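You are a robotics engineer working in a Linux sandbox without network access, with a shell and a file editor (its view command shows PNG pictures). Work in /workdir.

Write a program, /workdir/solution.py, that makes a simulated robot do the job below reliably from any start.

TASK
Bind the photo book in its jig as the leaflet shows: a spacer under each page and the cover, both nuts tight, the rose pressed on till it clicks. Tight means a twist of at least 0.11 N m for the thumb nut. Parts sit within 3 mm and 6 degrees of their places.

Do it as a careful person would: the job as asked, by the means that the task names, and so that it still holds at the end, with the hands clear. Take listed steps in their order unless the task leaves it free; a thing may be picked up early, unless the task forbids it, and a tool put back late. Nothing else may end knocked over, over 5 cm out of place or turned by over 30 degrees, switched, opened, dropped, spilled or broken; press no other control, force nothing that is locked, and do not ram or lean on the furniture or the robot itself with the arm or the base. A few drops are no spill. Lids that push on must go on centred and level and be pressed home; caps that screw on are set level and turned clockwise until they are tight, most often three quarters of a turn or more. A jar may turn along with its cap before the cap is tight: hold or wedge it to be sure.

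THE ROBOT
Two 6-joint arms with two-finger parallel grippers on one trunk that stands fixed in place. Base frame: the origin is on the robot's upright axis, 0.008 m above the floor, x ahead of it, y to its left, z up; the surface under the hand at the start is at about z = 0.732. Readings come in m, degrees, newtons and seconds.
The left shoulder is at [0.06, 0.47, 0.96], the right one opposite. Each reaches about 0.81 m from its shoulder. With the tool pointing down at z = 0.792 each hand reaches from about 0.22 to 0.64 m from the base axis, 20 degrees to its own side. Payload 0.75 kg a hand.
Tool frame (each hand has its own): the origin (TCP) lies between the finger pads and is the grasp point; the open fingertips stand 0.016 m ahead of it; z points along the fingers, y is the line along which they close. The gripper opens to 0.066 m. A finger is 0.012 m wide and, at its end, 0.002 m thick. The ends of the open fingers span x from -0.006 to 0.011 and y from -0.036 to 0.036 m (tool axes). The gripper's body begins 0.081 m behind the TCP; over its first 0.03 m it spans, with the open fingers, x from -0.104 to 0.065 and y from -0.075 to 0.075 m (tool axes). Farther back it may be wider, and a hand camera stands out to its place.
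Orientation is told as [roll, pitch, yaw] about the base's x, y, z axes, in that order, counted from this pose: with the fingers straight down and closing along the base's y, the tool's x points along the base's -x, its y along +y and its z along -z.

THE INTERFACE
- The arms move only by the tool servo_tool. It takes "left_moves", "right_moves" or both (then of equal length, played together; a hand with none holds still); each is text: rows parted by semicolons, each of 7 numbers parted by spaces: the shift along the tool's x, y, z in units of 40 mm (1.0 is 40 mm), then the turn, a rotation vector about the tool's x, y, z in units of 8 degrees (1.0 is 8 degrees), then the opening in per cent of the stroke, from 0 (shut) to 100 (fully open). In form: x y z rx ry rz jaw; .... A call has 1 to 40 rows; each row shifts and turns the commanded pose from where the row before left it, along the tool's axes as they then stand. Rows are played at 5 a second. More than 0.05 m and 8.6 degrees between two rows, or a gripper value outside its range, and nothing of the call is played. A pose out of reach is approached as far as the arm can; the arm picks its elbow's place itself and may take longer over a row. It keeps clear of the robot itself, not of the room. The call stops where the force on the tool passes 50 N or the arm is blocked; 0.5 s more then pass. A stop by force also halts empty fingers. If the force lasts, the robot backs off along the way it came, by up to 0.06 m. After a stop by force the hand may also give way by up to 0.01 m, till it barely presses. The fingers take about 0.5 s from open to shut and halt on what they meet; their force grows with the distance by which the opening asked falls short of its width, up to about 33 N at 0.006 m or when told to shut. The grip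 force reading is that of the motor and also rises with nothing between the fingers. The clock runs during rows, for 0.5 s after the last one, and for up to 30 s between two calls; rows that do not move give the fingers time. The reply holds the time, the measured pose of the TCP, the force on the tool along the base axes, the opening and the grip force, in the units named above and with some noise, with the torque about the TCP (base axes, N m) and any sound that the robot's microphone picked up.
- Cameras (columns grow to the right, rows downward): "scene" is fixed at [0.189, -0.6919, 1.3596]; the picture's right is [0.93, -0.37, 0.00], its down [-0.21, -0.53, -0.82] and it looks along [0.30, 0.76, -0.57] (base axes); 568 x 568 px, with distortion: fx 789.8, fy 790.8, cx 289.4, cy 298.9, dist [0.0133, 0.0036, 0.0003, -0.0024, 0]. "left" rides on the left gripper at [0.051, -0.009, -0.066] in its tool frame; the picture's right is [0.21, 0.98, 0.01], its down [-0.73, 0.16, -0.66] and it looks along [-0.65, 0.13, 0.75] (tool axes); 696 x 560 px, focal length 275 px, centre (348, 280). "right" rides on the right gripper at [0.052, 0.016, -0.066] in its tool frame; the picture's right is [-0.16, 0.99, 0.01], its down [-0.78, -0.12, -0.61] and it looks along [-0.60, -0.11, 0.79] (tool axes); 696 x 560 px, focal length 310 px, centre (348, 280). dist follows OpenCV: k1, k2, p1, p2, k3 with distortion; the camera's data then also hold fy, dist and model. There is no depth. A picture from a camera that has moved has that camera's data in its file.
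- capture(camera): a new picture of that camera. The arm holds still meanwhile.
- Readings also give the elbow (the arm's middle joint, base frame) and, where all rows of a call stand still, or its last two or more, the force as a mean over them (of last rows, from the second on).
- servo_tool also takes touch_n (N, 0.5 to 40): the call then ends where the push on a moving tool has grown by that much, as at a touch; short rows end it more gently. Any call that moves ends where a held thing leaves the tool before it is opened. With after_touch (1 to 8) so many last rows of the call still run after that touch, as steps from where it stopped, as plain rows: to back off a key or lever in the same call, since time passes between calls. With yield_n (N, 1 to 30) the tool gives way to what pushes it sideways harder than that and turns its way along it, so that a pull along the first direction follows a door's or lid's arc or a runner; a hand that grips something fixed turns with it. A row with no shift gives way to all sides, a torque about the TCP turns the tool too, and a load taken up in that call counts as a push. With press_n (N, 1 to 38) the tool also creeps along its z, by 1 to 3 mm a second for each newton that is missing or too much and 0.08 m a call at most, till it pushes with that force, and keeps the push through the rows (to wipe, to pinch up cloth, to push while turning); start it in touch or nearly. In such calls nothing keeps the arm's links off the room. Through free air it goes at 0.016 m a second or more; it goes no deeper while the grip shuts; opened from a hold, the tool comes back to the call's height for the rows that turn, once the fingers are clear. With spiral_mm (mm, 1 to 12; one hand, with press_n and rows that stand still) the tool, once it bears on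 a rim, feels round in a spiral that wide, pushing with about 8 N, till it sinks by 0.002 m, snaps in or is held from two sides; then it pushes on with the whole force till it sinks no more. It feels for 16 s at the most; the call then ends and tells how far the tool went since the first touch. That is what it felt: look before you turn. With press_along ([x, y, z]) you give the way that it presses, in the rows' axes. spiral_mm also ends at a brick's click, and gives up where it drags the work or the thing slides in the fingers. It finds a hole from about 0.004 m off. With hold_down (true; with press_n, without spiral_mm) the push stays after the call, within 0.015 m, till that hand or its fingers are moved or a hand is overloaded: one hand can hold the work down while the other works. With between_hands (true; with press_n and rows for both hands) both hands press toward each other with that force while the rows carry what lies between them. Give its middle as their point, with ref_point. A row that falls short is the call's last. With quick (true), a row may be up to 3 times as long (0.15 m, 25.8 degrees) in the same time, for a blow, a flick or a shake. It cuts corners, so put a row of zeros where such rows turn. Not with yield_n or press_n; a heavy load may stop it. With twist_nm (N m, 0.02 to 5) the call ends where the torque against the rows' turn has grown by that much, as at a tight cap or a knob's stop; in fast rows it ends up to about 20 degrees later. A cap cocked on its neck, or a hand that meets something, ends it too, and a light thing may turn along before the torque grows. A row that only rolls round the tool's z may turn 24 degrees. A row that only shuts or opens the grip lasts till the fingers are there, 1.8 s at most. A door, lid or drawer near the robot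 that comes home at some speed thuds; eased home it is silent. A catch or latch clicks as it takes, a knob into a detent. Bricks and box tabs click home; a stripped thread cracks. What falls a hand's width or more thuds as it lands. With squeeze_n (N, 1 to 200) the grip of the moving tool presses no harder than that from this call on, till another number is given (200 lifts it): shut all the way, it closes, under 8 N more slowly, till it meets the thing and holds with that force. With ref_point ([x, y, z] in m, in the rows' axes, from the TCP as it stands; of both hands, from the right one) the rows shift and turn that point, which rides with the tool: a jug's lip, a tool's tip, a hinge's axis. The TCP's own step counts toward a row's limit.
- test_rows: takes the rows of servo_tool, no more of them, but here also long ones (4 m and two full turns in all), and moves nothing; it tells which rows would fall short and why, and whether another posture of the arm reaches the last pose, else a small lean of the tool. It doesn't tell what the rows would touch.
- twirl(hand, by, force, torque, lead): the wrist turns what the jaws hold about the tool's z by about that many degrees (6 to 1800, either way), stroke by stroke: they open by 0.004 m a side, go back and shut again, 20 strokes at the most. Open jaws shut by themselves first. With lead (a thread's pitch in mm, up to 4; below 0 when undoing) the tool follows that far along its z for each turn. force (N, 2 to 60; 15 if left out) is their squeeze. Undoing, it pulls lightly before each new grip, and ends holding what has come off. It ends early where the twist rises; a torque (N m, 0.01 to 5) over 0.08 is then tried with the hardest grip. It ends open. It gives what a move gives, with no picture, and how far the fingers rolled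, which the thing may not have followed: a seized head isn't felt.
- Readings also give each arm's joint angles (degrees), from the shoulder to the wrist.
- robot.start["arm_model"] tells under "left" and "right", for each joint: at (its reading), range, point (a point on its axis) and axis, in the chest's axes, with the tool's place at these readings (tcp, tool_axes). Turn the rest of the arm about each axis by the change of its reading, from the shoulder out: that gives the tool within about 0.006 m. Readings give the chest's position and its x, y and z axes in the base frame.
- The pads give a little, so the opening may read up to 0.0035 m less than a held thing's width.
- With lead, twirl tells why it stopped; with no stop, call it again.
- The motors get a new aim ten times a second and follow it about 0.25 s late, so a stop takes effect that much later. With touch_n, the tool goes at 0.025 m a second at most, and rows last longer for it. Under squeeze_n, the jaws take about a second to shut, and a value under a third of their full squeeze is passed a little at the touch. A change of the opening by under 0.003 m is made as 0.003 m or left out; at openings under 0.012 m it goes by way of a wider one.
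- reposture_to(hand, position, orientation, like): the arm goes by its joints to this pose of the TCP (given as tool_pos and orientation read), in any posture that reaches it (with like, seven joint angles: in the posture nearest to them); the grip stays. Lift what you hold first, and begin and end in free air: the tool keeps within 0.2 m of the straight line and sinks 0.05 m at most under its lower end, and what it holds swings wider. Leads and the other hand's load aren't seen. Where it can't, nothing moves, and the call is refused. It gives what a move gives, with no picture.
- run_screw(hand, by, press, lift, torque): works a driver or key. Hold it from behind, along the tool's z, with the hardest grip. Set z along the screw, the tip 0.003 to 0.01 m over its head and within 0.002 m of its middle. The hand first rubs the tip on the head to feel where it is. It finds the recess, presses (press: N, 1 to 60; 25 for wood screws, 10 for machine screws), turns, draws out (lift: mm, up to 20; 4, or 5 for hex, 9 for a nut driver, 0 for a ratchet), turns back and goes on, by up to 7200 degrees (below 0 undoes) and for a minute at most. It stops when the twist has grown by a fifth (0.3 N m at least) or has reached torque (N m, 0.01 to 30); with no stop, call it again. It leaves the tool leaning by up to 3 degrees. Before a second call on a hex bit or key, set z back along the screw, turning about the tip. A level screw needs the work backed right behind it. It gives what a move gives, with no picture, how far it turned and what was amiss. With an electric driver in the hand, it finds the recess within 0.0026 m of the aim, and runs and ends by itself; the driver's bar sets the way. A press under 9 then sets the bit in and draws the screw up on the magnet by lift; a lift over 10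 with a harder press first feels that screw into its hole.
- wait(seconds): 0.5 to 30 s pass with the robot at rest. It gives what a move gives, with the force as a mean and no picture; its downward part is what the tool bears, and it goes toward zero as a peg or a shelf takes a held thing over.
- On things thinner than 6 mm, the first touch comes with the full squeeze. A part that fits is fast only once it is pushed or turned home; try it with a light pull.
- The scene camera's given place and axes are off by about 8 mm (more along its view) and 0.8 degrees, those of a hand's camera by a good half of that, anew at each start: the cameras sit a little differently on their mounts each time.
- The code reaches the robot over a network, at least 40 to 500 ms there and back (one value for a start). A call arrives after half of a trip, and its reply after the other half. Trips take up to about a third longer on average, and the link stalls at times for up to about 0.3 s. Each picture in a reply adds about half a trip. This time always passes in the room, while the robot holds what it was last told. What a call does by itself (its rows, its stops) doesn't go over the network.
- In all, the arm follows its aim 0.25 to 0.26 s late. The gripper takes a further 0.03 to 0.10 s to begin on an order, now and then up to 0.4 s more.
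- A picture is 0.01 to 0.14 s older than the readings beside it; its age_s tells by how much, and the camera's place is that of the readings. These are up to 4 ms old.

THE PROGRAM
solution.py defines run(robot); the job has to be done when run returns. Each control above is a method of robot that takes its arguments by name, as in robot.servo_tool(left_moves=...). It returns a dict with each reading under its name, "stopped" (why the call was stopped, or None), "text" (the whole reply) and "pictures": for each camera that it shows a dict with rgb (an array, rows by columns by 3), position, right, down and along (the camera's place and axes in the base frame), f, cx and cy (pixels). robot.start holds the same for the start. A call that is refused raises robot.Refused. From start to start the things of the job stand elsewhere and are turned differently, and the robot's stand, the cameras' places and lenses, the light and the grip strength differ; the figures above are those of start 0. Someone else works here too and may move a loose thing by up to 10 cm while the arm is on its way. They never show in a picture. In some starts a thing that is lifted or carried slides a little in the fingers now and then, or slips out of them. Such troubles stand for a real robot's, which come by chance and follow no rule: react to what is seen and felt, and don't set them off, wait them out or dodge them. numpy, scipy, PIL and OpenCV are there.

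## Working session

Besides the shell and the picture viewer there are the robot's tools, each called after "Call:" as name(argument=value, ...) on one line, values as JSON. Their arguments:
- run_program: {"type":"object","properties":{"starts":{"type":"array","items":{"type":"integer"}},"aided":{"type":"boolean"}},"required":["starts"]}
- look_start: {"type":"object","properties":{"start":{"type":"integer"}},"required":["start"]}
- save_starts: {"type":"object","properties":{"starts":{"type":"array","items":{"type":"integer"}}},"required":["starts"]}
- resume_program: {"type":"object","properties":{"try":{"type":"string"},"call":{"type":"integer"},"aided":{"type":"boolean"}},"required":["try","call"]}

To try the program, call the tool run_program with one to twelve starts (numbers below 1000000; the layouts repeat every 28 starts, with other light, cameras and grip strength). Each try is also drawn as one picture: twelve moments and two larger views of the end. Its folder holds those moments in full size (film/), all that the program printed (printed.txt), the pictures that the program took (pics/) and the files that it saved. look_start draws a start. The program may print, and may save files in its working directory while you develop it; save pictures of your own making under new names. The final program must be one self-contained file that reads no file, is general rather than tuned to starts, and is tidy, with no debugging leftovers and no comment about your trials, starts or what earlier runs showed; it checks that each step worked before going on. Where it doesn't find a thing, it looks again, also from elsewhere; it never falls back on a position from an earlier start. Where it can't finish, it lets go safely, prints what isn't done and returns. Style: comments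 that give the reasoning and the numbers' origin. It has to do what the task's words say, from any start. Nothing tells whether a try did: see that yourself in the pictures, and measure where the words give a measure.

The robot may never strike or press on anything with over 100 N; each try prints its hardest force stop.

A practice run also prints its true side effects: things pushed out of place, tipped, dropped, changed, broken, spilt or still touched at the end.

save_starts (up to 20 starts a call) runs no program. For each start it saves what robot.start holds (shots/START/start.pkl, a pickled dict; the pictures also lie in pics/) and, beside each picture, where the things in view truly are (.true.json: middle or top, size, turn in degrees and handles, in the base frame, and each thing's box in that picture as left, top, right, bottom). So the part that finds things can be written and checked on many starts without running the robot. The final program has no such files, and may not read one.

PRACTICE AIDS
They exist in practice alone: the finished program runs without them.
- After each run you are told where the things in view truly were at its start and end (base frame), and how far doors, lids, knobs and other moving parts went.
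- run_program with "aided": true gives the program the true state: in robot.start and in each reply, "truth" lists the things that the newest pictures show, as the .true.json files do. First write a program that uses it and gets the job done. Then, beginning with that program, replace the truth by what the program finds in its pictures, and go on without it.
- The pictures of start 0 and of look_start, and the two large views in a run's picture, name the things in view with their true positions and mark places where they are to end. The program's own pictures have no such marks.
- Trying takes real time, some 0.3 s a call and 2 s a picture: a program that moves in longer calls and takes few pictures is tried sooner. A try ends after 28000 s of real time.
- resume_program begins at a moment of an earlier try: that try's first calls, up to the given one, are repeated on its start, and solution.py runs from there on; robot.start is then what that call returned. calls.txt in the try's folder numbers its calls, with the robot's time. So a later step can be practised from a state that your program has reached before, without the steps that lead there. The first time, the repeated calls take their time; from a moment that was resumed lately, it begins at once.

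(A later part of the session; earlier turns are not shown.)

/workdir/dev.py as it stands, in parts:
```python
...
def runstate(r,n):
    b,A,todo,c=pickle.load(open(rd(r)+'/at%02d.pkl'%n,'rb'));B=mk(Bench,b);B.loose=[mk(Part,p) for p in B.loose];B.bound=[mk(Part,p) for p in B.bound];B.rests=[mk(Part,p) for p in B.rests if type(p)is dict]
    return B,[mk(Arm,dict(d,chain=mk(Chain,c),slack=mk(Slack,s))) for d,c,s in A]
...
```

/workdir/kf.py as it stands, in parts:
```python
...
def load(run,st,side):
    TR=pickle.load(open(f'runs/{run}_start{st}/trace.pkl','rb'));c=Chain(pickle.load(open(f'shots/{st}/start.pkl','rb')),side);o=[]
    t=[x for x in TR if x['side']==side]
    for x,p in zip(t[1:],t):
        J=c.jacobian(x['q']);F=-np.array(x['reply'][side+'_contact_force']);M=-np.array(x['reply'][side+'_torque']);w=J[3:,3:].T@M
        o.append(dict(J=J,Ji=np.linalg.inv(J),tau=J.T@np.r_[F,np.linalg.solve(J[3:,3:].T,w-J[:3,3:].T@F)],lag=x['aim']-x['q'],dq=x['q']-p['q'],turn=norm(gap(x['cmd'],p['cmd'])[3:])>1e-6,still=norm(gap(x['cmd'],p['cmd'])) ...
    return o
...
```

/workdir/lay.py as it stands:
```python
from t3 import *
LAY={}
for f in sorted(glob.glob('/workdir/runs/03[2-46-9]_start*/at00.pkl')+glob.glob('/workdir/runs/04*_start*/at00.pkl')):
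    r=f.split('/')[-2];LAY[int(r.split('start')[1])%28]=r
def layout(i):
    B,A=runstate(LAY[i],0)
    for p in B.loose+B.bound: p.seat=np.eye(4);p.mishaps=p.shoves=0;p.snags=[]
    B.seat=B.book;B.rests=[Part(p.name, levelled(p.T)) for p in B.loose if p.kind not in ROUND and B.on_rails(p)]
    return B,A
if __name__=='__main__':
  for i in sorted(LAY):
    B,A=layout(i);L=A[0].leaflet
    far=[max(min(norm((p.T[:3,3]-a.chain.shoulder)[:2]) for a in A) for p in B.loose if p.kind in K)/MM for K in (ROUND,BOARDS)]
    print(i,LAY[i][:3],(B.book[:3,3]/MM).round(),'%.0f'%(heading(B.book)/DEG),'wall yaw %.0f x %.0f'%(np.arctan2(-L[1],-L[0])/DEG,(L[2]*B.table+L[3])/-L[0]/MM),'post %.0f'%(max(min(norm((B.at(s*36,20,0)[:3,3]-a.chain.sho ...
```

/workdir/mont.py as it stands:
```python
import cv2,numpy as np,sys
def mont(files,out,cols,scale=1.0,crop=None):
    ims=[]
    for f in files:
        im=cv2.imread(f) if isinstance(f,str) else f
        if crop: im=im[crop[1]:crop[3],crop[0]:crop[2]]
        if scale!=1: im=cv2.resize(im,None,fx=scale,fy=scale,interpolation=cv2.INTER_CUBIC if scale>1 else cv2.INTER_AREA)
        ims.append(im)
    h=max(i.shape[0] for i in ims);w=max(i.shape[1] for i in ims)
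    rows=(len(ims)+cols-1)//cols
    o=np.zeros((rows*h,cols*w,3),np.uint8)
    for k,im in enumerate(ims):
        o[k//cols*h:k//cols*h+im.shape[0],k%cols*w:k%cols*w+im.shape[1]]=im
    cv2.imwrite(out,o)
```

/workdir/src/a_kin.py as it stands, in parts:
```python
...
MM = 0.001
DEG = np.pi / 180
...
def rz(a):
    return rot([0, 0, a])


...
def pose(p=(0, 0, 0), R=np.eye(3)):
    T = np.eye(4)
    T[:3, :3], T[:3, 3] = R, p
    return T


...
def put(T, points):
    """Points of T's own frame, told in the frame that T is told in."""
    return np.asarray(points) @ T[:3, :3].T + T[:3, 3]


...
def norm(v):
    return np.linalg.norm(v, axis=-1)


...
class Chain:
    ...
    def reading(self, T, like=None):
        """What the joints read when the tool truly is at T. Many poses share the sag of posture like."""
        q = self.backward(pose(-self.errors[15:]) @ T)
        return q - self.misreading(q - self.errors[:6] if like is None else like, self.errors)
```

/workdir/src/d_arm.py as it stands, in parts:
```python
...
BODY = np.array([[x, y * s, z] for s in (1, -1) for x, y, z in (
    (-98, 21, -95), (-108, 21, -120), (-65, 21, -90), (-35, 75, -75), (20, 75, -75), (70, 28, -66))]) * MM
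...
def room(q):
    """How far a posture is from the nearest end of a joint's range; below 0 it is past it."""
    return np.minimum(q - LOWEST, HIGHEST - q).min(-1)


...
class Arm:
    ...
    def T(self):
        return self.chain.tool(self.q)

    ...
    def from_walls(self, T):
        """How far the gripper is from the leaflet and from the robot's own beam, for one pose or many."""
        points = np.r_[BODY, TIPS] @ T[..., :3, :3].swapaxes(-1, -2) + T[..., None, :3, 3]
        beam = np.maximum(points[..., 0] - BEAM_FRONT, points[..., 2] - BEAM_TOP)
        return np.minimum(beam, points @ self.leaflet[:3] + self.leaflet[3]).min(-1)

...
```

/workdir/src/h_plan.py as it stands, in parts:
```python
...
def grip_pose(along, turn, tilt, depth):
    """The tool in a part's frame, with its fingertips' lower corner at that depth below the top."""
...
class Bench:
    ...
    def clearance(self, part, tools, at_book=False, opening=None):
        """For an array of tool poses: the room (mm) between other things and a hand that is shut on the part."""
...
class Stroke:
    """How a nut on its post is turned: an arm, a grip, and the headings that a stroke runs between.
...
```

```bash
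cd /workdir && cat src/d_arm.py; grep -E 'stroke|twist|Stroke|tight' runs/036_start54/log.txt | tail -32 | cut -c1-130
```

```text
# ------------------------------------------------------------------------------ motion

DOWN = np.diag([-1.0, 1.0, -1.0])       # the tool's axes at roll = pitch = yaw = 0
STROKE = 66 * MM
ROUNDING = np.array([0.03 * MM] * 3 + [0.03 * DEG] * 3)     # readings come in 0.1 mm and 0.1 degrees
# Joint ranges, a little inside arm_model's, and clear of the stretched elbow and wrist.
LOWEST = np.array([-150, -40, 24, -150, 12, -172]) * DEG
HIGHEST = np.array([150, 69, 150, 150, 122, 172]) * DEG
STEADY_ELBOW = 45 * DEG                 # any straighter, and the rows' scatter makes the hand bob by millimetres
ROLL_FRICTION = 0.035                   # N m that the wrist reads when it rolls freely

# The gripper's outermost points in the tool's frame: motor housing, rail and camera.
BODY = np.array([[x, y * s, z] for s in (1, -1) for x, y, z in (
    (-98, 21, -95), (-108, 21, -120), (-65, 21, -90), (-35, 75, -75), (20, 75, -75), (70, 28, -66))]) * MM
TIPS = np.array([[-1.7, 0, 16.2], [8.1, 0, 16.2]]) * MM     # the corners of a fingertip
BEAM_FRONT, BEAM_TOP = 0.18, 0.89       # the beam under the shoulders, as test_rows shows it


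def tool_axes(yaw, tilt):
    """Fingers down, then leant about the line they close along; tilt > 0 raises the camera."""
    return rz(yaw) @ DOWN @ ry(tilt)


def room(q):
    """How far a posture is from the nearest end of a joint's range; below 0 it is past it."""
    return np.minimum(q - LOWEST, HIGHEST - q).min(-1)


class Slack:
    """Kalman filter for the play between each joint's aim and its reading.

    Friction holds a soft joint still until its aim is some way off: (aim - reading) lies in
    a band, and at the band's edge while the joint turns. At the shoulder that band is worth
    2 cm of height. A motor's torque tells where in the band its joint stands. The state is
    the bands' middles, their half widths, the chance error of the pose last commanded, and
    the places in the bands where the torques read zero, six numbers each.
    """

    # Figures of this type of arm, from sweeping each joint to and fro.
    SCATTER = np.array([0.44 * MM] * 3 + [0.18 * DEG] * 3)          # its repeatability
    HALF = np.array([0.16, 0.88, 0.38, 0.14, 0.2, 0.14]) * DEG
    SOFT = np.array([0, 0.27, 0.35, 1.2, 0.64, 0]) * DEG            # per N m
    TORQUE_DOUBT = np.array([9, 0.1, 0.06, 0.02, 0.045, 9]) * DEG   # waist and roll drown in noise

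    def __init__(self):
        self.x = np.r_[np.zeros(6), self.HALF, np.zeros(12)]
        self.P = np.diag(np.r_[1.5 * self.HALF, 0.2 * self.HALF, self.SCATTER, 0.3 * self.HALF] ** 2)

    def age(self, travel, kept):
        """The bands drift as the posture changes (rad); a move keeps a share of the chance error."""
        keep = np.r_[np.ones(12), kept, np.ones(6)]
        drift = np.r_[self.HALF * [0.1, 0.3, 0.3, 0.3, 0.5, 0.3], self.HALF * 0.05, np.zeros(6), self.HALF * 0.05]
        fresh = travel * drift ** 2 + (1 - keep ** 2) * np.tile(self.SCATTER, 4) ** 2
        self.x *= keep
        self.P = self.P * np.outer(keep, keep) + np.diag(fresh)

    def learn(self, lag, ways, torques, to_joints):
        """ways is 1 or -1 for each joint that was last dragged forward or back, else 0."""
        one, none = np.eye(6), np.zeros((6, 6))
        rounding = (to_joints * ROUNDING) @ (to_joints * ROUNDING).T
        self.weigh(np.c_[one, none, to_joints, one], lag - self.SOFT * torques, rounding + np.diag(self.TORQUE_DOUBT ** 2))
        place = (lag - self.x[:6] - to_joints @ self.x[12:18]) / self.x[6:12]
        ways = np.where(abs(place) > 1, np.sign(place), ways)
        used = (ways * place > 0.6) | ((ways != 0) & (self.SOFT == 0))
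        doubt = rounding + np.diag((0.3 * np.minimum(self.HALF, 0.3 * DEG)) ** 2)
        self.weigh(np.c_[one, np.diag(ways), to_joints, none][used], lag[used], doubt[used][:, used])
        self.x[6:12] = np.maximum(self.x[6:12], 0.4 * self.HALF)

    def weigh(self, H, measured, doubt):
        S = H @ self.P @ H.T + doubt
        gain = np.linalg.solve(S, H @ self.P).T
        self.x += gain @ (measured - H @ self.x)
        self.P -= gain @ S @ gain.T


class Arm:
    """Moves one arm so that its readings, not its commands, arrive where they should."""

    def __init__(self, robot, side):
        self.robot, self.side = robot, side
        self.sign = 1 if side == "left" else -1
        self.chain = Chain(robot.start, side)
        self.slack, self.dice, self.heard = Slack(), np.random.default_rng(0), ""
        self.read(robot.start)
        self.command, self.jaw = self.chain.forward(self.q), self.opening
        self.leaflet = np.array([-1, 0, 0, 1.0])        # its plane, once that has been seen

    def read(self, reply):
        axes = Rotation.from_euler("xyz", reply[self.side + "_orientation"], degrees=True).as_matrix()
        self.q = self.chain.backward(pose(reply[self.side + "_tool_pos"], axes @ DOWN))
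        self.opening = reply[self.side + "_opening"]
        self.heard += str(reply.get("heard", ""))
        self.reply = reply
        if "heard" in reply: log('  HEARD',reply['heard'],reply['t']) #DBG

    @property
    def T(self):
        return self.chain.tool(self.q)

    @property
    def aim(self):
        return self.chain.backward(self.command)

    def torques(self):
        """The motors' torques. The torque reading sums up the wrist's; the force then gives the rest."""
        J = self.chain.jacobian(self.q)
        force = -np.array(self.reply[self.side + "_contact_force"])
        wrist = -np.linalg.solve(J[3:, 3:], self.reply[self.side + "_torque"])
        return J.T @ np.r_[force, np.linalg.solve(J[3:, 3:].T, wrist - J[:3, 3:].T @ force)]

    def twist(self):
        """The torque against a clockwise turn about the vertical, from the roll joint, whose friction is least."""
        return (self.torques()[5] - ROLL_FRICTION) / np.linalg.solve(self.chain.jacobian(self.q)[3:, 3:], -UP)[2]

    def play(self, poses):
        """Sends commanded poses as rows, which the robot takes to 0.1 mm and 0.01 degrees."""
        rows, before = [], []
        for T in poses:
            step = gap(self.command, T)
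            for left in range(1 + int(max(norm(step[:3]) / (44 * MM), norm(step[3:]) / (8 * DEG))), 0, -1):
                before.append(self.command)
                move = inv(self.command) @ T
                shift = np.round(move[:3, 3] / left / MM, 1)
                turn = np.round(turn_of(move[:3, :3]) / left / DEG, 2)
                self.command = self.command @ pose(shift * MM, rot(turn * DEG))
                numbers = [*shift / 40, *turn / 8, np.clip(100 * self.jaw / STROKE, 0, 100)]
                rows.append(" ".join(f"{n:.5f}" for n in numbers))
        for first in range(0, len(rows), 40):
            moves = {self.side + "_moves": ";".join(rows[first:first + 40])}
            try:
                self.read(self.robot.servo_tool(**moves))
            except self.robot.Refused as refusal:
                self.command = before[first]
                raise Trouble(f"a move was refused: {refusal}") from refusal
            CALLS[0]+=1 #DBG
            if self.reply["stopped"] or "out of reach" in self.reply["text"]:
                self.command = self.chain.forward(self.q)       # the robot starts anew from here
                raise Trouble(f"the {self.side} arm stopped short: {self.reply['stopped'] or 'out of reach'}")

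    def follow(self, path, learn=True, force=0):
        """Leads the readings along a path of postures, each aim ahead by its joint's play.

        With a force it bears down meanwhile. Each joint gets just its share of that, or the
        hand would slide outward.
        """
        # Every row scatters anew, which shakes a slow joint ahead by about that scatter.
        to_joints = np.linalg.inv(self.chain.jacobian(path[-1]))
        shaken = np.minimum(norm(to_joints * Slack.SCATTER), 0.6 * self.slack.x[6:12])
        middle, half = self.slack.x[:6], self.slack.x[6:12] - shaken
        first, last, lag, ways, poses = self.q, self.q, middle, np.zeros(6), []
        for q in path:
            turning = abs(q - last) > 0.05 * DEG
            ways = np.where(turning, np.sign(q - last), ways)
            lag = np.where(turning, middle + ways * half, lag)
            last = np.where(turning, q, last)
            poses.append(self.chain.forward(q + lag - force * Slack.SOFT * self.chain.jacobian(q)[2]))
        self.slack.age(norm((last - first)[:3]) + norm((last - first)[3:]) / 4, np.zeros(6))
        self.play(poses + poses[-1:])
        if learn:
            self.slack.learn(self.aim - self.q, ways * (Slack.SOFT > 0), self.torques(), to_joints)

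    def posture(self, T):
        q = self.chain.reading(T)
        if room(q) < min(room(self.q), 0) - 3 * DEG:
            raise Trouble(f"a pose is out of the {self.side} arm's reach")
        return q

    def travel(self, T):
        """Goes a long way to a true pose, turning about the vertical so that a held part stays level."""
        here, q = self.T, self.posture(T)
        R = T[:3, :3] @ here[:3, :3].T
        unwound = (q - self.q) @ [1, 0, 0, -0.5, 0, -1]     # the way round that the wrist's range allows
        yaw = unwound + wrap(np.arctan2(R[1, 0] - R[0, 1], R[0, 0] + R[1, 1]) - unwound)
        step = np.r_[T[:3, 3] - here[:3, 3], turn_of(rz(-yaw) @ R)]

        def ways(bows, shares):
            poses = np.array([[nudged(nudged(here, s * step), np.r_[0, 0, 0, UP * s * yaw]) for s in shares]] * len(bows))
            poses[..., :3, 3] += bows[:, None] * np.sin(np.pi * shares)[:, None]
            return poses

        # The way bows aside, no farther than it takes to stay in reach and clear of the walls.
        bows = np.array([far * rz(k * 30 * DEG)[0] for far in np.arange(0, 0.27, 0.02) for k in range(12)])
        poses = ways(bows, np.linspace(0, 1, 30))
        margins = [(room(self.chain.reading(poses, q)) / DEG, 2), (self.from_walls(poses) / (4 * MM), 6)]
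        short = sum(np.maximum(min(m[0, 0], m[0, -1], enough) - m.min(1), 0) for m, enough in margins)
        bow = bows[np.argmin(short + 5 * norm(bows))]
        rows = max((norm(step[:3]) + 2 * norm(bow)) / (25 * MM), np.max(abs(q - self.q)) / (5 * DEG))
        if norm(bow): log('      bow',bow/MM,'%.1f'%short.min()) #DBG
        self.follow([self.chain.reading(P) for P in ways(bow[None], eased(rows))[0]])

    def from_walls(self, T):
        """How far the gripper is from the leaflet and from the robot's own beam, for one pose or many."""
        points = np.r_[BODY, TIPS] @ T[..., :3, :3].swapaxes(-1, -2) + T[..., None, :3, 3]
        beam = np.maximum(points[..., 0] - BEAM_FRONT, points[..., 2] - BEAM_TOP)
        return np.minimum(beam, points @ self.leaflet[:3] + self.leaflet[3]).min(-1)

    def glide(self, T, learn=True):
        """Goes straight to a true pose, to a millimetre or two."""
        here, step = self.T, gap(self.T, T)
        shares = eased(max(norm(step[:3]) / (8 * MM), norm(step[3:]) / (4 * DEG)))
        self.follow([self.posture(nudged(here, s * step)) for s in shares], learn)

    def nudge(self, T, learn=True):
        """One small correction toward a true pose.

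        It only shifts the command, since a turn would add its own scatter. Shifts are tried
        on many likely versions of the joints' play, and the one that does best is sent.
        """
        J = self.chain.jacobian(self.q)
        to_joints, wanted = np.linalg.inv(J), gap(self.T, T)
        self.slack.age(0.01, np.repeat([0.45, 0.995], 3))
        x = self.dice.multivariate_normal(np.zeros(24), self.slack.P, 40, check_valid="ignore")
        x = self.slack.x + np.r_[x, -x]
        pull = self.aim - self.q - x[:, :6] - x[:, 12:18] @ to_joints.T
        weights = np.array([1, 1, 0.4, 15 * MM, 15 * MM, 35 * MM])     # a turn counts by its lever
        best = self.dice.normal(size=(20, 3)) * [4 * MM, 4 * MM, 10 * MM] + wanted[:3]
        for _ in range(6):
            shifts = self.dice.multivariate_normal(best.mean(0), 2 * np.cov(best.T), 250, check_valid="ignore")
            drive = pull + (shifts @ to_joints[:, :3].T)[:, None]
            moved = drive - np.clip(drive, -x[:, 6:12], x[:, 6:12])
            best = shifts[np.argsort(np.sum(((moved @ J.T - wanted) * weights) ** 2, (1, 2)))[:20]]
        before = self.q
        self.play([nudged(self.command, np.r_[best[0], 0, 0, 0])] * 2)
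        if learn:
            dragged = abs(self.q - before) > 0.02 * DEG + 4.5 * norm(to_joints * ROUNDING)
            self.slack.learn(self.aim - self.q, np.sign(self.q - before) * dragged, self.torques(), to_joints)

    def home_in(self, T, within, points=((0, 0, 0),), tries=12, height=1.5 * MM):
        """Nudges until these points of the tool's frame are that near their places, seen from above."""
        for count in range(tries + 1):
            miss = put(self.T, points) - put(T, points)
            if norm(miss[:, :2]).max() < within and abs(miss[:, 2].mean()) < height:
                log('      home',count,gap(T,self.T)/U) #DBG
                return True
            if count % 4 == 1 and norm(gap(self.T, T)[3:]) > 0.9 * DEG:
                self.glide(T)
            elif count < tries:
                self.nudge(T)
        log('      nohome',gap(T,self.T)/U) #DBG
        return False

    def bear_down(self, q, force):
        """Pushes straight down at posture q, with at least that force."""
        torques = -force * self.chain.jacobian(q)[2]
        lag = self.slack.x[:6] + np.clip(torques / 0.2, -1, 1) * self.slack.x[6:12] + Slack.SOFT * torques
        self.play([self.chain.forward(q + lag)] * 2)

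    def set_jaw(self, width):
        self.jaw = min(width, STROKE)
        self.play([self.command])

    def look(self):
        reply = self.robot.capture(camera=self.side)
        self.heard += str(reply.get("heard", ""))
        CALLS[0]+=1 #DBG
        return View(self.chain, reply["pictures"][self.side], self.opening)


def eased(rows):
    """Shares of a move, from above 0 to 1, that begin and end slowly so that nothing swings over."""
    return (1 - np.cos(np.linspace(0, np.pi, 6 + int(rows))[1:])) / 2


320 tighten left tilt 30 span 75 t 2514.9
322     stroke [-2  1  0 -1] lv1.5 lo [-0.1 -0.2 -0.5 -0.1 -0.8] hi [ 0.6  0.1 -0.5  0.2 -0.4] op16.1 proud 4.2
323     stroke [-1  0 -4  1] lv0.5 lo [-0.2  0.1 -0.1  0.  -0. ] hi [0.  0.6 0.3 0.2 0.2] op17.2 proud 3.9
324     stroke [-2  1 -5 -1] lv1.8 lo [-0.1 -0.6 -0.3  0.2 -0.5] hi [ 0.4 -0.2 -0.2  0.7  0. ] op17.2 proud 3.7
325     stroke [ 4  6 -2  3] lv1.3 lo [ 0.1 -0.1 -0.1  0.2 -0.1] hi [0.3 0.  0.  0.4 0.3] op16.1 proud 3.6
326     stroke [ 2  0 -4 -2] lv1.0 lo [-0.2 -0.4 -0.4  0.  -0.8] hi [ 1.3  0.2  0.   0.  -0.1] op17.2 proud 3.5
327     stroke [-1  2 -4  1] lv-0.3 lo [-0.5  0.  -0.2  0.2 -0.2] hi [-0.1  0.6  0.   0.4  0.1] op17.2 proud 3.3
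328     stroke [1 4 3 4] lv1.2 lo [-0.4 -0.3 -0.4  0.4 -0.5] hi [ 0.7  0.4 -0.3  1.  -0.3] op16.1 proud 3.1
329     stroke [5 1 0 1] lv1.0 lo [-0.9  0.1 -0.3 -0.  -1. ] hi [ 0.5  0.7 -0.1  0.2 -0.3] op16.1 proud 3.0
330     stroke [-1  2 -2 -3] lv-0.2 lo [-1.  -0.  -0.6  0.1 -0.8] hi [-0.1  0.5 -0.2  0.3 -0.5] op16.9 proud 2.8
331     stroke [ 3  1  0 -5] lv-0.7 lo [-0.4 -0.3 -0.5  0.1 -0.7] hi [ 0.1  0.3 -0.2  0.3 -0.2] op17.2 proud 2.6
332     stroke [2 3 2 0] lv1.2 lo [-0.6  0.  -0.4  0.1 -0.9] hi [ 0.7  0.4 -0.   0.3 -0.3] op16.1 proud 2.4
333     stroke [ 0  3  2 -3] lv-0.5 lo [ 0.  -0.6  0.  -0.4 -0.7] hi [ 1.3 -0.3  0.1 -0.1 -0.4] op16.9 proud 2.3
334     stroke [ 6 -1 -3  3] lv0.5 lo [ 0.5 -0.5 -0.3  0.  -0.7] hi [ 0.7 -0.3 -0.2  0.7 -0.1] op17.2 proud 2.1
335     stroke [ 2  2 -5 -3] lv0.8 lo [-0.2  0.3 -0.4  0.2 -0.3] hi [ 0.3  0.7 -0.3  0.8  0.1] op16.1 proud 2.0
336     stroke [ 2  4 -3 -7] lv-0.3 lo [-0.9 -0.3 -0.5  0.3 -0.7] hi [ 0.5  0.1 -0.4  0.7 -0. ] op16.1 proud 1.8
337     stroke [-4  4  1 -3] lv-0.0 lo [-0.6  0.2 -0.5  0.3 -0.1] hi [-0.1  1.  -0.1  0.8 -0. ] op17.2 proud 1.6
338     stroke [-1  1 -1 -3] lv1.5 lo [-1.7  0.6 -0.5  0.6 -0.5] hi [-0.8  1.2 -0.   1.1 -0.2] op16.1 proud 1.4
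339     stroke [3 3 1 2] lv0.9 lo [-1.2 -0.3 -0.5  0.4 -0.6] hi [ 0.4  0.1 -0.3  0.9 -0.1] op16.1 proud 1.2
340     stroke [-4 -2 -5 -3] lv-0.7 lo [-0.3 -0.1 -0.3  0.4 -0.1] hi [ 0.3  0.6 -0.   0.8  0.1] op17.2 proud 1.1
341     stroke [ 2  2 -1 -2] lv1.4 lo [-1.1 -0.5 -0.8  0.3 -1. ] hi [ 0.4  1.  -0.4  0.9 -0.2] op16.4 proud 0.9
342     stroke [ 0 -3  2  6] lv0.8 lo [-1.   0.5 -0.7  0.  -0.7] hi [-0.4  0.7 -0.2  0.3 -0.3] op16.1 proud 0.8
343     stroke [-1 -3  1 -4] lv1.2 lo [-0.5 -1.  -0.5  0.3 -0.5] hi [ 0.6 -0.4 -0.4  0.8 -0.1] op16.4 proud 0.5
344     stroke [ 0 -1  1 -3] lv-1.3 lo [-0.7 -0.1 -0.1 -0.1 -0.5] hi [ 0.5  0.5  0.1  0.3 -0.2] op17.2 proud 0.4
345     stroke [  4  -2  -2 -10] lv0.9 lo [-1.3  0.2 -0.7  0.2 -0.7] hi [ 0.2  0.9 -0.2  0.8 -0.3] op16.1 proud 0.2
346     stroke [ 0  1 12  9  8  9] lv0.1 lo [-0.5 -0.2 -0.2 -0.6 -0.1] hi [0.3 1.1 0.1 0.  0.9] op17.4 proud -0.0
347     stroke [15 13  9 18 15 10  7] lv1.8 lo [-1.2  0.1 -1.1 -1.1  0. ] hi [ 0.7  1.9 -0.6 -0.1  1. ] op17.2 proud -0.0
348     stroke [ 8 -1 -9 15 15 10] lv1.2 lo [-1.4 -0.  -0.8 -0.3  0.1] hi [0.4 2.3 0.  0.6 1.1] op17.2 proud -0.2
349     stroke [12  6  1  5 10] lv1.4 lo [-1.8  0.  -1.1 -0.6  0. ] hi [ 0.6  2.8 -0.7 -0.3  0.5] op17.2 proud -0.2
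350     stroke [10 10  5 -5  9 17 15] lv0.4 lo [-1.2  0.1 -1.1 -1.  -0.4] hi [ 0.9  1.9 -0.3 -0.5  0.5] op17.2 proud -0.2
351     stroke [20] lv-0.8 lo [ 0.3  0.2 -0.2 -0.7 -0.1] hi [ 0.3  0.2 -0.2 -0.7 -0.1] op16.9 proud -0.2
352   twist 0.170 proud -0.02
```

```bash
cd /workdir && grep -E 'stroke|twist|tighten' runs/036_start54/log.txt | head -n -32 | sed -E 's/lo .* op/op/' | (head -3; echo; tail -24) | cut -c1-100; grep -h tighten runs/03[3-6]*/log.txt | awk '{print $5,$7}' | sort -n | uniq -c; cat src/k_job.py
```

```text
138 tighten left tilt 40 span 30 t 1273.6
141     stroke [ 3 -2] lv1.4 op17.4 proud 3.9
143     stroke [ 3 -2] lv0.2 op16.1 proud 4.0

     15 0 335
      3 book not
      1 left stopped
      3 part no
      1 5 145
      2 5 150
      1 10 140
      1 10 145
      1 15 100
      2 15 105
      1 15 115
      3 15 120
      1 15 125
      2 15 130
      1 15 90
      2 20 100
      4 20 105
      1 20 50
      2 20 80
      1 20 85
      1 25 60
      2 25 70
      1 25 75
      3 25 80
      1 30 70
      1 30 75
      1 30 85
      1 35 50
      1 40 30
# --------------------------------------------------------------------------------- job

# A fit to a picture that does not show what was expected may also end in a numerical error.
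MISHAPS = (Trouble, ValueError, IndexError, ArithmeticError, cv2.error)


class Job:
    """Takes the steps in order, and after any trouble looks how things stand and tries again."""

    def __init__(self, robot):
        self.arms = [Arm(robot, side) for side in ("right", "left")]
        self.bench, self.hands = None, {}
        self.dice = np.random.default_rng(0)

    def persist(self, step, *about, tries=7):
        for _ in range(tries):
            try:
                return step(*about)
            except MISHAPS as trouble:
                print(f"Looking again, since {trouble}.")
                log('  TROUBLE',step.__name__,trouble) #DBG
                self.recover()
        raise Trouble(f"{tries} tries at it failed")

    def recover(self):
        """Gets both hands empty and aloft; what one still holds goes back where it came from."""
        for hand in self.hands.values():
            for remedy in (hand.release, hand.rise, hand.put_back) * 2:
                try:
                    remedy()
                except MISHAPS as trouble:
                    print(f"Also, {trouble}.")
                    log('  ALSO',trouble) #DBG

    def use(self, arm):
        for other in self.arms:
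            if other is not arm:
                park(other)
        return self.hands[arm]

    def get_bearings(self):
        """Calibrates the arms, finds the parts, and returns the pages' order."""
        views = survey(self.arms, self.dice)
        self.bench = Bench(views, calibrate([arm.chain for arm in self.arms], views))
        self.hands = {arm: Hand(arm, self.bench) for arm in self.arms}
        for arm in self.arms[::-1]:
            self.use(arm)
            views.append(look_at_leaflet(arm, self.bench))
        keep(self,views) #DBG
        order, plane = read_leaflet(views, self.bench)
        for arm in self.arms:
            arm.leaflet = plane
        return order

    def look_round(self, spot):
        """Close pictures of a spot from several sides, by the nearer arm."""
        arm = min(self.arms, key=lambda a: norm(a.chain.shoulder - spot))
        self.use(arm).rise()
        arm.jaw = STROKE
        views = []
        for dx, dy, yaw in ((-0.05, 0, -20), (0, 0.05, -90), (0.03, -0.02, -130), (-0.02, -0.05, -70)):
            x, y = spot[:2] + [dx, dy * arm.sign] + self.dice.normal(size=2) * 0.01
            views.append(look_at(arm, x, y, yaw, 25, 0.17 + self.bench.table - TABLE_GUESS, self.bench.book[0, 3] + 0.07))
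        for v in views: snap(v,'round') #DBG
        return views

    def search(self, name):
        """The loose parts of that name. A lost one is sought where it was, then over the whole bench."""
        bench = self.bench

        def parts():
            return [p for p in bench.loose if p.name == name]

        def seek(views):
            for height in {12, bench.height + 12}:      # on a rest or the mat, or fallen on the book
                bench.update(views, kind_of(name), height * MM, [p.T for p in parts()])

        for part in parts():
            if part.lost:
                seek(self.inspect() if bench.on_book(part) else self.look_round(part.T[:3, 3]))
        bench.loose = [p for p in bench.loose if not (p.lost and p.name == name)]
        if not parts():
            seek(survey(self.arms, self.dice))
        return parts()

    def inspect(self):
        """Pictures of the book from several sides. If they show it out of its jig, it is first put back."""
        bench, board = self.bench, self.bench.board
        for _ in range(4):
            views = self.look_round(board.T[:3, 3])
            of_board = deepcopy(views)
            for view in of_board:
                bench.hide_all_above(board, view)
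            fit = refit(of_board, board.kind, board.T, bench.scale, [3, 3, 2, 2, 2, 6])
            log('  inspect',gap(board.T,fit.T)/U,'q%.2f'%fit.quality,'seat',gap(bench.seat,fit.T@inv(board.seat))/U) #DBG
            if fit.quality < LEAST_QUALITY[board.kind]:
                return views            # a loose part covers it
            # What was last seen of its parts may be from before or after the book moved.
            for part in bench.bound[bench.bound.index(board):]:
                part.T = raised(bench.book @ part.seat, np.clip(bench.proud(part), 0, 5 * MM) * (part.kind in ROUND))
            board.snags = board.snags[-2:]
            bench.shift_book(fit.T @ inv(board.seat))
            if bench.book_seated():
                bench.shift_book(levelled(bench.book))
                return views
            move = Move(bench, self.arms, board, bench.seat @ board.seat, self.dice)
            log('  RESEAT cost %.1f'%move.cost) #DBG
            if move.cost >= NEVER:
                return views            # a loose part is in the way
            hand = self.use(move.arm)
            hand.pick(board, move.grip)
            hand.put_down(move.to, measure=False)
        raise Trouble("the book does not go back into its jig")

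    def clear_ground(self, stack):
        """Fetches a nut or the rose from behind the jig, where the stack would later bar the way."""
        future = self.bench.with_stack(stack)
        for name in ROUND:
            for part in self.search(name):
                if Move(future, self.arms, part, future.place(name), self.dice).cost > AWKWARD:
                    move = Move(self.bench, self.arms, part, future.place(name), self.dice, must_stop=True)
                    if move.cost < NEVER:
                        self.carry_out(move)

    def loosen(self, name, cost):
        """Shoves a flat part of that name, if that promises more than taking it as it lies, at this cost."""
        def best(parts):
            plans = [(Shove if name == "spacer" else Drag)(self.bench, self.arms, p) for p in parts]
            return min((plan for plan in plans if plan.cost < min(cost, NEVER)), key=lambda plan: plan.cost, default=None)

        if name in ROUND or cost < AWKWARD or not best(self.search(name)):
            return False
        for part in self.search(name):
            part.lost = True            # they may have shifted as their neighbours were taken
        if plan := best(self.search(name)):
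            log('shove',name,plan.arm.side,'cost %.1f'%plan.cost,plan.part.leans,plan.part.T[:3,3]/MM,plan.shift/MM) #DBG
            plan.part.shoves += 1
            hand = self.use(plan.arm)
            (hand.shove if name == "spacer" else hand.drag)(plan)
        return True

    def mount(self, name):
        """Brings a part to its place on the book, putting it down on the way if need be."""
        bench = self.bench
        for _ in range(6):
            parts = self.search(name)
            for part in filter(bench.in_place, parts):
                bench.bind(part)
                return part
            if not parts:
                raise Trouble(f"no {name} part is to be seen")
            # A book that has left its jig can only be put back once nothing lies on it.
            move = min((Move(bench, self.arms, p, bench.place(p.kind), self.dice, bench.on_book(p) and not bench.book_seated())
                        for p in list(filter(bench.on_book, parts)) or parts), key=lambda m: m.cost)
            if self.loosen(name, move.cost - move.least):
                continue
            if move.cost >= NEVER:
                move.part.lost = True
                raise Trouble(f"no hand can take the {name} part as it seems to lie")
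            self.carry_out(move)
        raise Trouble(f"the {name} part does not sit in its place")

    def carry_out(self, move):
        log(move.part.name,move.arm.side,'cost %.1f'%move.cost,'STOP'*move.stop,move.part.T[:3,3]/MM,'tilt %.0f'%(180-lean(move.grip)/DEG),'u %.0f'%(move.grip[0,3]/MM),'t',move.arm.reply['t']) #DBG
        hand = self.use(move.arm)
        if not move.stop and not (self.bench.book_seated() and hand.see_book(hand.look_over_posts(move.tool))):
            self.inspect()
            self.use(move.arm)
        move.part.mishaps += 1
        hand.pick(move.part, move.grip)
        hand.hold = hand.hold @ inv(move.twin)
        if move.stop:
            hand.put_down(move.to)
            move.part.mishaps = 0
        else:
            hand.thread(move.slant)

    def tighten(self, nut):
        self.inspect()
        stroke = Stroke(self.bench, self.arms, nut)
        log('tighten',stroke.arm.side,'tilt %.0f'%(180-lean(stroke.grip)/DEG),'span %.0f'%((stroke.first-stroke.last)/DEG),'t',stroke.arm.reply['t']) #DBG
        twist = self.use(stroke.arm).turn_nut(nut, stroke)
        log('  twist %.3f proud %.2f'%(twist,self.bench.proud(nut)/MM)) #DBG
        if twist < TIGHT + TWIST_DOUBT or self.bench.proud(nut) > 2 * MM:
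            raise Trouble("the nut is not tight on the cover")

    def press(self, rose):
        arm = min(self.arms, key=lambda a: norm(a.T[:3, 3] - rose.T[:3, 3]))
        self.use(arm).press_rose(rose)
        log('  rose proud %.2f'%(self.bench.proud(rose)/MM)) #DBG
        if "snap" not in arm.heard:
            raise Trouble("the rose has not clicked")


def run(robot):
    job, todo = Job(robot), ["the whole book"]
    try:
        order = job.persist(job.get_bearings, tries=3)
        todo = [name for board in order + ["cover"] for name in ("spacer", board)] + ["nut", "nut", "rose"]
        job.persist(job.clear_ground, todo[:-2])
        while todo:
            save(job,todo) #DBG
            part = job.persist(job.mount, todo[0])
            if part.kind in ROUND:
                job.persist(job.tighten if part.kind == "nut" else job.press, part, tries=4)
            todo.pop(0)
        job.persist(job.inspect)
        print("The book is bound: both nuts are tight and the rose has clicked.")
    except Trouble as trouble:
        print(f"Not done: {', '.join(todo)} ({trouble}).")
    for arm in job.arms:
        try:
            park(arm)
        except MISHAPS as trouble:
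            print(f"Not parked: {trouble}.")
```

```bash
cd /workdir && cat h.py dev.py | cut -c1-260; cat mc.py; cat build.sh
```

```text
import pickle,os,time
T0=time.time();LIMIT=130*60
np.set_printoptions(suppress=True,linewidth=200,precision=2)
U=np.array([MM]*3+[DEG]*3)
LOG=open('log.txt','w')
def log(*a): print('%3d'%NSNAP[0],*a,file=LOG,flush=True)
NSNAP=[0]
def snap(v,name,things=(),scale=1):
    im=cv2.resize(v.rgb[...,::-1],None,fx=1.5,fy=1.5,interpolation=cv2.INTER_CUBIC)
    for sh,T in things:
        r=sh.edges(put(inv(T),v.T[:3,3])/MM/scale);px=v.pixels(put(T,r[:,:3]*MM*scale))
        for x in (px[v.sees(px)]+.5)*1.5-.5: cv2.circle(im,tuple((x*8).round().astype(int).tolist()),7,(0,255,0),-1,cv2.LINE_AA,3)
    cv2.putText(im,f'{NSNAP[0]} {name}',(5,25),0,.9,(0,0,255),2)
    cv2.imwrite(f's{NSNAP[0]:03d}.jpg',im);pickle.dump((dict(v.__dict__,chain=v.chain.__dict__,field=None),name,[T for _,T in things],scale),open(f's{NSNAP[0]:03d}.pkl','wb'));log('        #',NSNAP[0]) if 0 else 0;NSNAP[0]+=1
CALLS=[0]
def keep(job,views):
    ch=[a.chain for a in job.arms]
    pickle.dump(([c.__dict__ for c in ch],[dict(v.__dict__,chain=ch.index(v.chain),field=None,free=None) for v in views]),open('views.pkl','wb'))
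    B=job.bench;log('bench',B.book[:3,3]/MM,'%.1f'%(heading(B.book)/DEG),'scale %.3f'%B.scale,len(B.loose))
    for p in B.loose: log('   ',p.name,p.T[:3,3]/MM,'%.0f %.0f'%(heading(p.T)/DEG,lean(p.T)/DEG))
def save(job,todo):
    B=job.bench;name='at%02d'%(13-len(todo));log('SAVED',name,'call',CALLS[0],'t',max(a.reply['t'] for a in job.arms))
    pickle.dump((dict(B.__dict__,loose=[p.__dict__ for p in B.loose],bound=[p.__dict__ for p in B.bound],rests=[p.__dict__ for p in B.rests]),
      [(dict(a.__dict__,robot=None,chain=None,slack=None,reply={k:v for k,v in a.reply.items() if k!='pictures'}),a.chain.__dict__,a.slack.__dict__) for a in job.arms],list(todo),CALLS[0]),open(name+'.pkl','wb'))
def mk(c,d): o=c.__new__(c);o.__dict__.update(d);return o
def restore(robot,path):
    b,A,todo,CALLS[0]=pickle.load(open(path,'rb'));B=mk(Bench,b);B.loose=[mk(Part,p) for p in B.loose];B.bound=[mk(Part,p) for p in B.bound];B.rests=[mk(Part,p) for p in B.rests]
    arms=[mk(Arm,dict(d,robot=robot,chain=mk(Chain,c),slack=mk(Slack,s))) for d,c,s in A]
    return mk(Job,dict(arms=arms,bench=B,hands={a:Hand(a,B) for a in arms},dice=np.random.default_rng(0))),todo
def state(a): r=a.reply;return 'op %.1f gf %.1f F %s M %s'%(a.opening/MM,r[a.side+'_grip_force'],r[a.side+'_contact_force'],r[a.side+'_torque'])
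TRACE=[]
_play=Arm.play
def play(self,poses,**k):
    if os.path.exists('/workdir/STOP') or time.time()-T0>LIMIT: dump();raise SystemExit('dev time limit')
    try: _play(self,poses,**k)
    finally:
        TRACE.append(dict(side=self.side,cmd=self.command.copy(),aim=self.aim,q=self.q.copy(),n=len(poses),x=self.slack.x.copy(),reply={a:b for a,b in self.reply.items() if a not in('pictures','truth')}))
        if len(TRACE)%50==0: dump()
def dump(): pickle.dump(TRACE,open('trace.pkl','wb'))
Arm.play=play
import atexit;atexit.register(dump)
def truth(robot,side,name,near):
    r=robot.capture(camera=side);t=[t for t in r.get('truth',[]) if name in t['name']]
    if not t: return None
    t=min(t,key=lambda t:norm(np.array(t['centre'])-near));return t['centre'],t['yaw'],t['tilt'],t['foot_top_z']
def extra(r):
    return [l for l in r['text'].split('\n') if not l.startswith(('t:','left','right','chest'))]

import fcntl,ctypes
def trim(): ctypes.CDLL('libc.so.6').malloc_trim(0)
_calibrate=calibrate
def calibrate(*a):
    with open('/workdir/cal.lock','w') as f:
        try: return _calibrate(*a)
        finally: trim()
_save=save
def save(*a): _save(*a);trim()
def HOOK(*a): pass
import glob,pickle,time,sys,os,json
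for _f in sorted(glob.glob('/workdir/src/*.py')): exec(compile(open(_f).read(),_f,'exec'))
from mont import mont
np.set_printoptions(suppress=True,linewidth=200,precision=2)
def show(e): return f'dq {e[:6]/DEG} m {e[6:9]/MM} {e[9:12]/DEG} sag {e[12:15]/DEG} sh {e[15:]/MM}'
def load5():
    st=pickle.load(open('shots/0/start.pkl','rb'));ch={s:Chain(st,s) for s in('right','left')}
    A=pickle.load(open('runs/005_start0/log.pkl','rb'))
    return ch,[View(ch[l[1]],l[3]['pictures'][l[1]],l[2][l[1]+'_opening']) for l in A if l[0]=='cap'],[l[1] for l in A if l[0]=='other']
def flat(v,T,lo,hi,res=.125*MM,z=0,grid=10,gamma=1):
    g=level_grid(np.array(lo)*MM,np.array(hi)*MM,res,z*MM).transpose(1,0,2)
    o=np.ascontiguousarray((255*(sample(v.rgb,v.pixels(put(T,g)),cv2.INTER_CUBIC)[...,::-1]/255)**gamma).astype(np.uint8))
    if grid:
        for x in range(-200,200,grid):
            for y in range(-200,200,grid):
                p=(int(round((x-lo[0])*MM/res)),int(round((y-lo[1])*MM/res)));cv2.drawMarker(o,p,(255,0,0) if x*y else (0,0,255),0,7)
    return o
def plot(series,out,w=1100,h=170):
    ims=[]
    for name,Y,rng in series:
        im=np.full((h,w,3),255,np.uint8);Y=np.array(Y).reshape(len(Y),-1)
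        cv2.line(im,(0,h//2),(w,h//2),(200,200,200));cv2.line(im,(0,0),(w,0),(0,0,0))
        for k in range(Y.shape[1]):
            p=np.c_[np.linspace(5,w-5,len(Y)),h/2-Y[:,k]/rng*h/2].astype(np.int32);col=[(0,0,255),(0,160,0),(255,0,0),(0,0,0),(200,0,200),(0,180,180)][k]
            cv2.polylines(im,[p],False,col,1,cv2.LINE_AA)
            for x in p: cv2.circle(im,tuple(int(i) for i in x),2,col,-1)
        cv2.putText(im,f'{name} +-{rng}',(5,15),0,.5,(0,0,0));ims.append(im)
    cv2.imwrite(out,np.vstack(ims))
def loadviews(path):
    cs,vs=pickle.load(open(path,'rb'));ch=[]
    for d in cs:
        c=Chain.__new__(Chain);c.__dict__.update(d);c.errors=np.r_[c.errors,np.zeros(18)][:18];ch.append(c)
    V=[]
    for d in vs:
        v=View.__new__(View);v.__dict__.update(d);v.chain=ch[d['chain']];V.append(v)
    return ch,V
def crops(V,p,half=.08,size=300,n=10,draw=None):
    o=[]
    p=np.array(p,float)
    for v in sorted([v for v in V if v.sees(v.pixels(p[None]))[0]],key=lambda v:norm(v.T[:3,3]-p))[:n]:
        c=v.pixels(p);r=half*v.f/put(inv(v.T),p)[2];s=size/2/r
        M=np.array([[s,0,size/2-s*c[0]],[0,s,size/2-s*c[1]]]);im=cv2.warpAffine(v.rgb[...,::-1],M,(size,size),flags=cv2.INTER_CUBIC)
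        for P in (draw or []):
            for x in v.pixels(P)@M[:,:2].T+M[:,2]: cv2.circle(im,tuple((x*8).round().astype(int).tolist()),6,(0,255,0),-1,cv2.LINE_AA,3)
        o.append(im)
    return o
def cal(i):
    ch,V=loadviews(f'cal/{i}.pkl')
    for v in V: v.place(gap(v.chain.camera(v.q),v.T))
    return ch,V,np.load(f'cal/X{i}.npy')
U=np.array([MM]*3+[DEG]*3)
def log(*a): print(*a)
def fakearms(ch,B=None):
    A=[]
    for c,s in zip(ch,('right','left')):
        a=Arm.__new__(Arm);a.chain=c;a.side=s;a.sign=1 if s=='left' else -1;a.leaflet=np.array([-1,0,0,1.]);A.append(a)
    return A
def bench(i):
    B=Bench.__new__(Bench);B.__dict__.update(pickle.load(open(f'cal/bench{i}.pkl','rb')))
    B.loose=[Part(*p) for p in B.loose];B.bound=[Part(*p) for p in B.bound];return B
def loadsnap(f):
    d,name,Ts,scale=pickle.load(open(f,'rb'));v=View.__new__(View);v.__dict__.update(d);c=Chain.__new__(Chain);c.__dict__.update(d['chain']);v.chain=c;v.place();return v,name,Ts,scale
def tile(o,c,out='v/a.png'):
    o=list(o)+[np.zeros_like(o[0])]*(-len(o)%c);cv2.imwrite(out,np.vstack([np.hstack(o[i:i+c]) for i in range(0,len(o),c)]))
def mk(c,d): o=c.__new__(c);o.__dict__.update(d);return o
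def rd(r): return glob.glob(f'/workdir/runs/{r}')[0]
def runviews(r):
    ch,V=loadviews(rd(r)+'/views.pkl')
    for v in V: v.place(gap(v.chain.camera(v.q),v.T))
    return V
def runstate(r,n):
    b,A,todo,c=pickle.load(open(rd(r)+'/at%02d.pkl'%n,'rb'));B=mk(Bench,b);B.loose=[mk(Part,p) for p in B.loose];B.bound=[mk(Part,p) for p in B.bound];B.rests=[mk(Part,p) for p in B.rests if type(p)is dict]
    return B,[mk(Arm,dict(d,chain=mk(Chain,c),slack=mk(Slack,s))) for d,c,s in A]
def snap(*a): pass
from lay import *
import re
def shifted(i,seed):
    d=np.random.default_rng(seed);B,A=layout(i)
    for _ in range(100):
        goal=pose([d.normal(.49,.045),d.normal(-.02,.06),B.book[2,3]+d.uniform(-.004,.004)],rz(d.uniform(-97,-83)*DEG))
        S=goal@inv(B.book)
        if max(min(norm((put(S,p.T[:3,3])-a.chain.shoulder)[:2]) for a in A) for p in B.loose+B.bound)<.71 and .4<goal[0,3]<.59: break
    else: S=np.eye(4)
    for a in A:
        a.chain.reading=(lambda f:lambda T,*k:f(S@T,*k))(a.chain.reading)
        a.leaflet=a.leaflet@inv(S);a.from_walls=(lambda f:lambda T:f(S@T))(a.from_walls)
    P=[p for p in B.loose if p.kind in BOARDS];Ts=[p.T for p in P]
    for p,k in zip(P,d.permutation(len(P))): p.T=Ts[k]@pose(R=rz(np.pi*(d.random()<.3)))
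    return B,A,(S@B.book)[:2,3]/MM
if __name__=='__main__':
  ks=sorted(LAY)
  for seed in range(int(sys.argv[1]),int(sys.argv[2])):
    i=ks[seed%len(ks)];B,A,at=shifted(i,seed);o=plan(B,A)
    worst=max(int(x) for x in re.findall(r'(?<![eg])[LR](\d+)',o.replace(' gL',' GL').replace(' gR',' GR')))
    print('BAD' if worst>=1000 or 'NOSTROKE' in o else 'HARD' if worst>60 or 'drag' in o else 'ok',seed,i,at.round(),o,flush=True)
#!/bin/bash
# build.sh [extra files]
cd /workdir; cat src/*.py "$@" > solution.py; python -m py_compile solution.py
```

```bash
cd /workdir && cat > t20.py <<'E'
from dev import *
st=pickle.load(open('shots/0/start.pkl','rb'));print(st['arm_model']['left']['range'])
for r in ('036_start54','036_start53'):
  B,A=runstate(r,12)
  for nut in B.bound[-2:]:
    s=Stroke(B,A,nut);arm=s.arm;print(r,arm.side,(s.first-s.last)/DEG,norm((nut.T[:3,3]-arm.chain.shoulder)[:2]))
    H=np.arange(0,720,1)*DEG
    for depth in (9,7):
     for tilt in (30,35,40,44,48):
      grip=grip_pose(0,0,-tilt*DEG,depth*B.mm);tools=np.array([pose(nut.T[:3,3],rz(h)) for h in H])@grip
      clear=B.clearance(nut,tools)>1.5;q=np.array([arm.chain.reading(T) for T in tools]);o=[]
      for m,e in ((2,36),(0,36),(2,30),(0,30)):
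        st=(room(q)>m*DEG)&(q[:,2]>e*DEG)
        o.append((int(st.sum()/2),int((st&clear&(arm.from_walls(tools)>.015)).sum()/2)))
      print('  ',depth,tilt,o,'bodyz %.0f'%((put(tools[0],BODY)[:,2].min()-B.table)/MM))
E
python t20.py
```

```text
[[-175.0, 175.0], [-104.0, 70.0], [0.0, 0.0], [2.0, 178.0], [-175.0, 175.0], [-105.0, 126.0], [-175.0, 175.0]]
036_start54 left 30.000000000000018 0.7158841943897156
   9 30 [(0, 0), (0, 0), (0, 0), (0, 0)] bodyz 80
   9 35 [(0, 0), (0, 0), (0, 0), (0, 0)] bodyz 71
   9 40 [(33, 33), (37, 37), (33, 33), (43, 43)] bodyz 62
   9 44 [(48, 48), (55, 55), (48, 48), (55, 55)] bodyz 55
   9 48 [(56, 56), (63, 63), (56, 56), (63, 63)] bodyz 48
   7 30 [(0, 0), (0, 0), (0, 0), (0, 0)] bodyz 81
   7 35 [(0, 0), (0, 0), (0, 0), (0, 0)] bodyz 73
   7 40 [(34, 34), (38, 38), (34, 34), (43, 43)] bodyz 64
   7 44 [(49, 49), (55, 55), (49, 49), (56, 56)] bodyz 57
   7 48 [(57, 57), (63, 63), (57, 57), (63, 63)] bodyz 50
036_start54 left 75.00000000000001 0.6674851061925438
   9 30 [(78, 78), (78, 78), (81, 81), (86, 86)] bodyz 80
   9 35 [(92, 92), (92, 92), (92, 92), (97, 97)] bodyz 71
   9 40 [(99, 99), (101, 101), (99, 99), (103, 103)] bodyz 62
   9 44 [(92, 92), (105, 105), (92, 92), (106, 106)] bodyz 55
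   9 48 [(79, 79), (88, 88), (79, 79), (88, 88)] bodyz 48
   7 30 [(78, 78), (78, 78), (82, 82), (86, 86)] bodyz 81
   7 35 [(92, 92), (92, 92), (93, 93), (98, 98)] bodyz 73
   7 40 [(99, 99), (101, 101), (99, 99), (103, 103)] bodyz 64
   7 44 [(94, 94), (105, 105), (94, 94), (106, 106)] bodyz 57
   7 48 [(80, 80), (89, 89), (80, 80), (89, 89)] bodyz 50
036_start53 right 60.000000000000036 0.6608581956285635
   9 30 [(86, 86), (86, 86), (93, 93), (95, 95)] bodyz 80
   9 35 [(99, 99), (99, 99), (102, 102), (106, 106)] bodyz 72
   9 40 [(106, 106), (106, 106), (107, 107), (111, 111)] bodyz 63
   9 44 [(102, 102), (111, 111), (102, 102), (114, 114)] bodyz 56
   9 48 [(87, 87), (96, 96), (87, 87), (96, 96)] bodyz 49
   7 30 [(86, 86), (86, 86), (94, 94), (95, 95)] bodyz 82
   7 35 [(99, 99), (99, 99), (102, 102), (106, 106)] bodyz 74
   7 40 [(106, 106), (106, 106), (108, 108), (112, 112)] bodyz 65
   7 44 [(104, 104), (111, 111), (104, 104), (114, 114)] bodyz 58
   7 48 [(89, 89), (96, 96), (89, 89), (96, 96)] bodyz 51
036_start53 left 55.000000000000036 0.6923001150479966
   9 30 [(10, 10), (10, 10), (34, 34), (38, 38)] bodyz 80
   9 35 [(57, 57), (57, 57), (62, 62), (66, 66)] bodyz 71
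   9 40 [(74, 74), (74, 74), (74, 74), (80, 80)] bodyz 62
   9 44 [(80, 80), (82, 82), (80, 80), (85, 85)] bodyz 55
   9 48 [(68, 68), (80, 80), (68, 68), (81, 81)] bodyz 48
   7 30 [(10, 10), (10, 10), (34, 34), (38, 38)] bodyz 81
   7 35 [(57, 57), (57, 57), (62, 62), (66, 66)] bodyz 73
   7 40 [(74, 74), (74, 74), (75, 75), (80, 80)] bodyz 64
   7 44 [(81, 81), (82, 82), (81, 81), (86, 86)] bodyz 57
   7 48 [(70, 70), (81, 81), (70, 70), (82, 82)] bodyz 50
```

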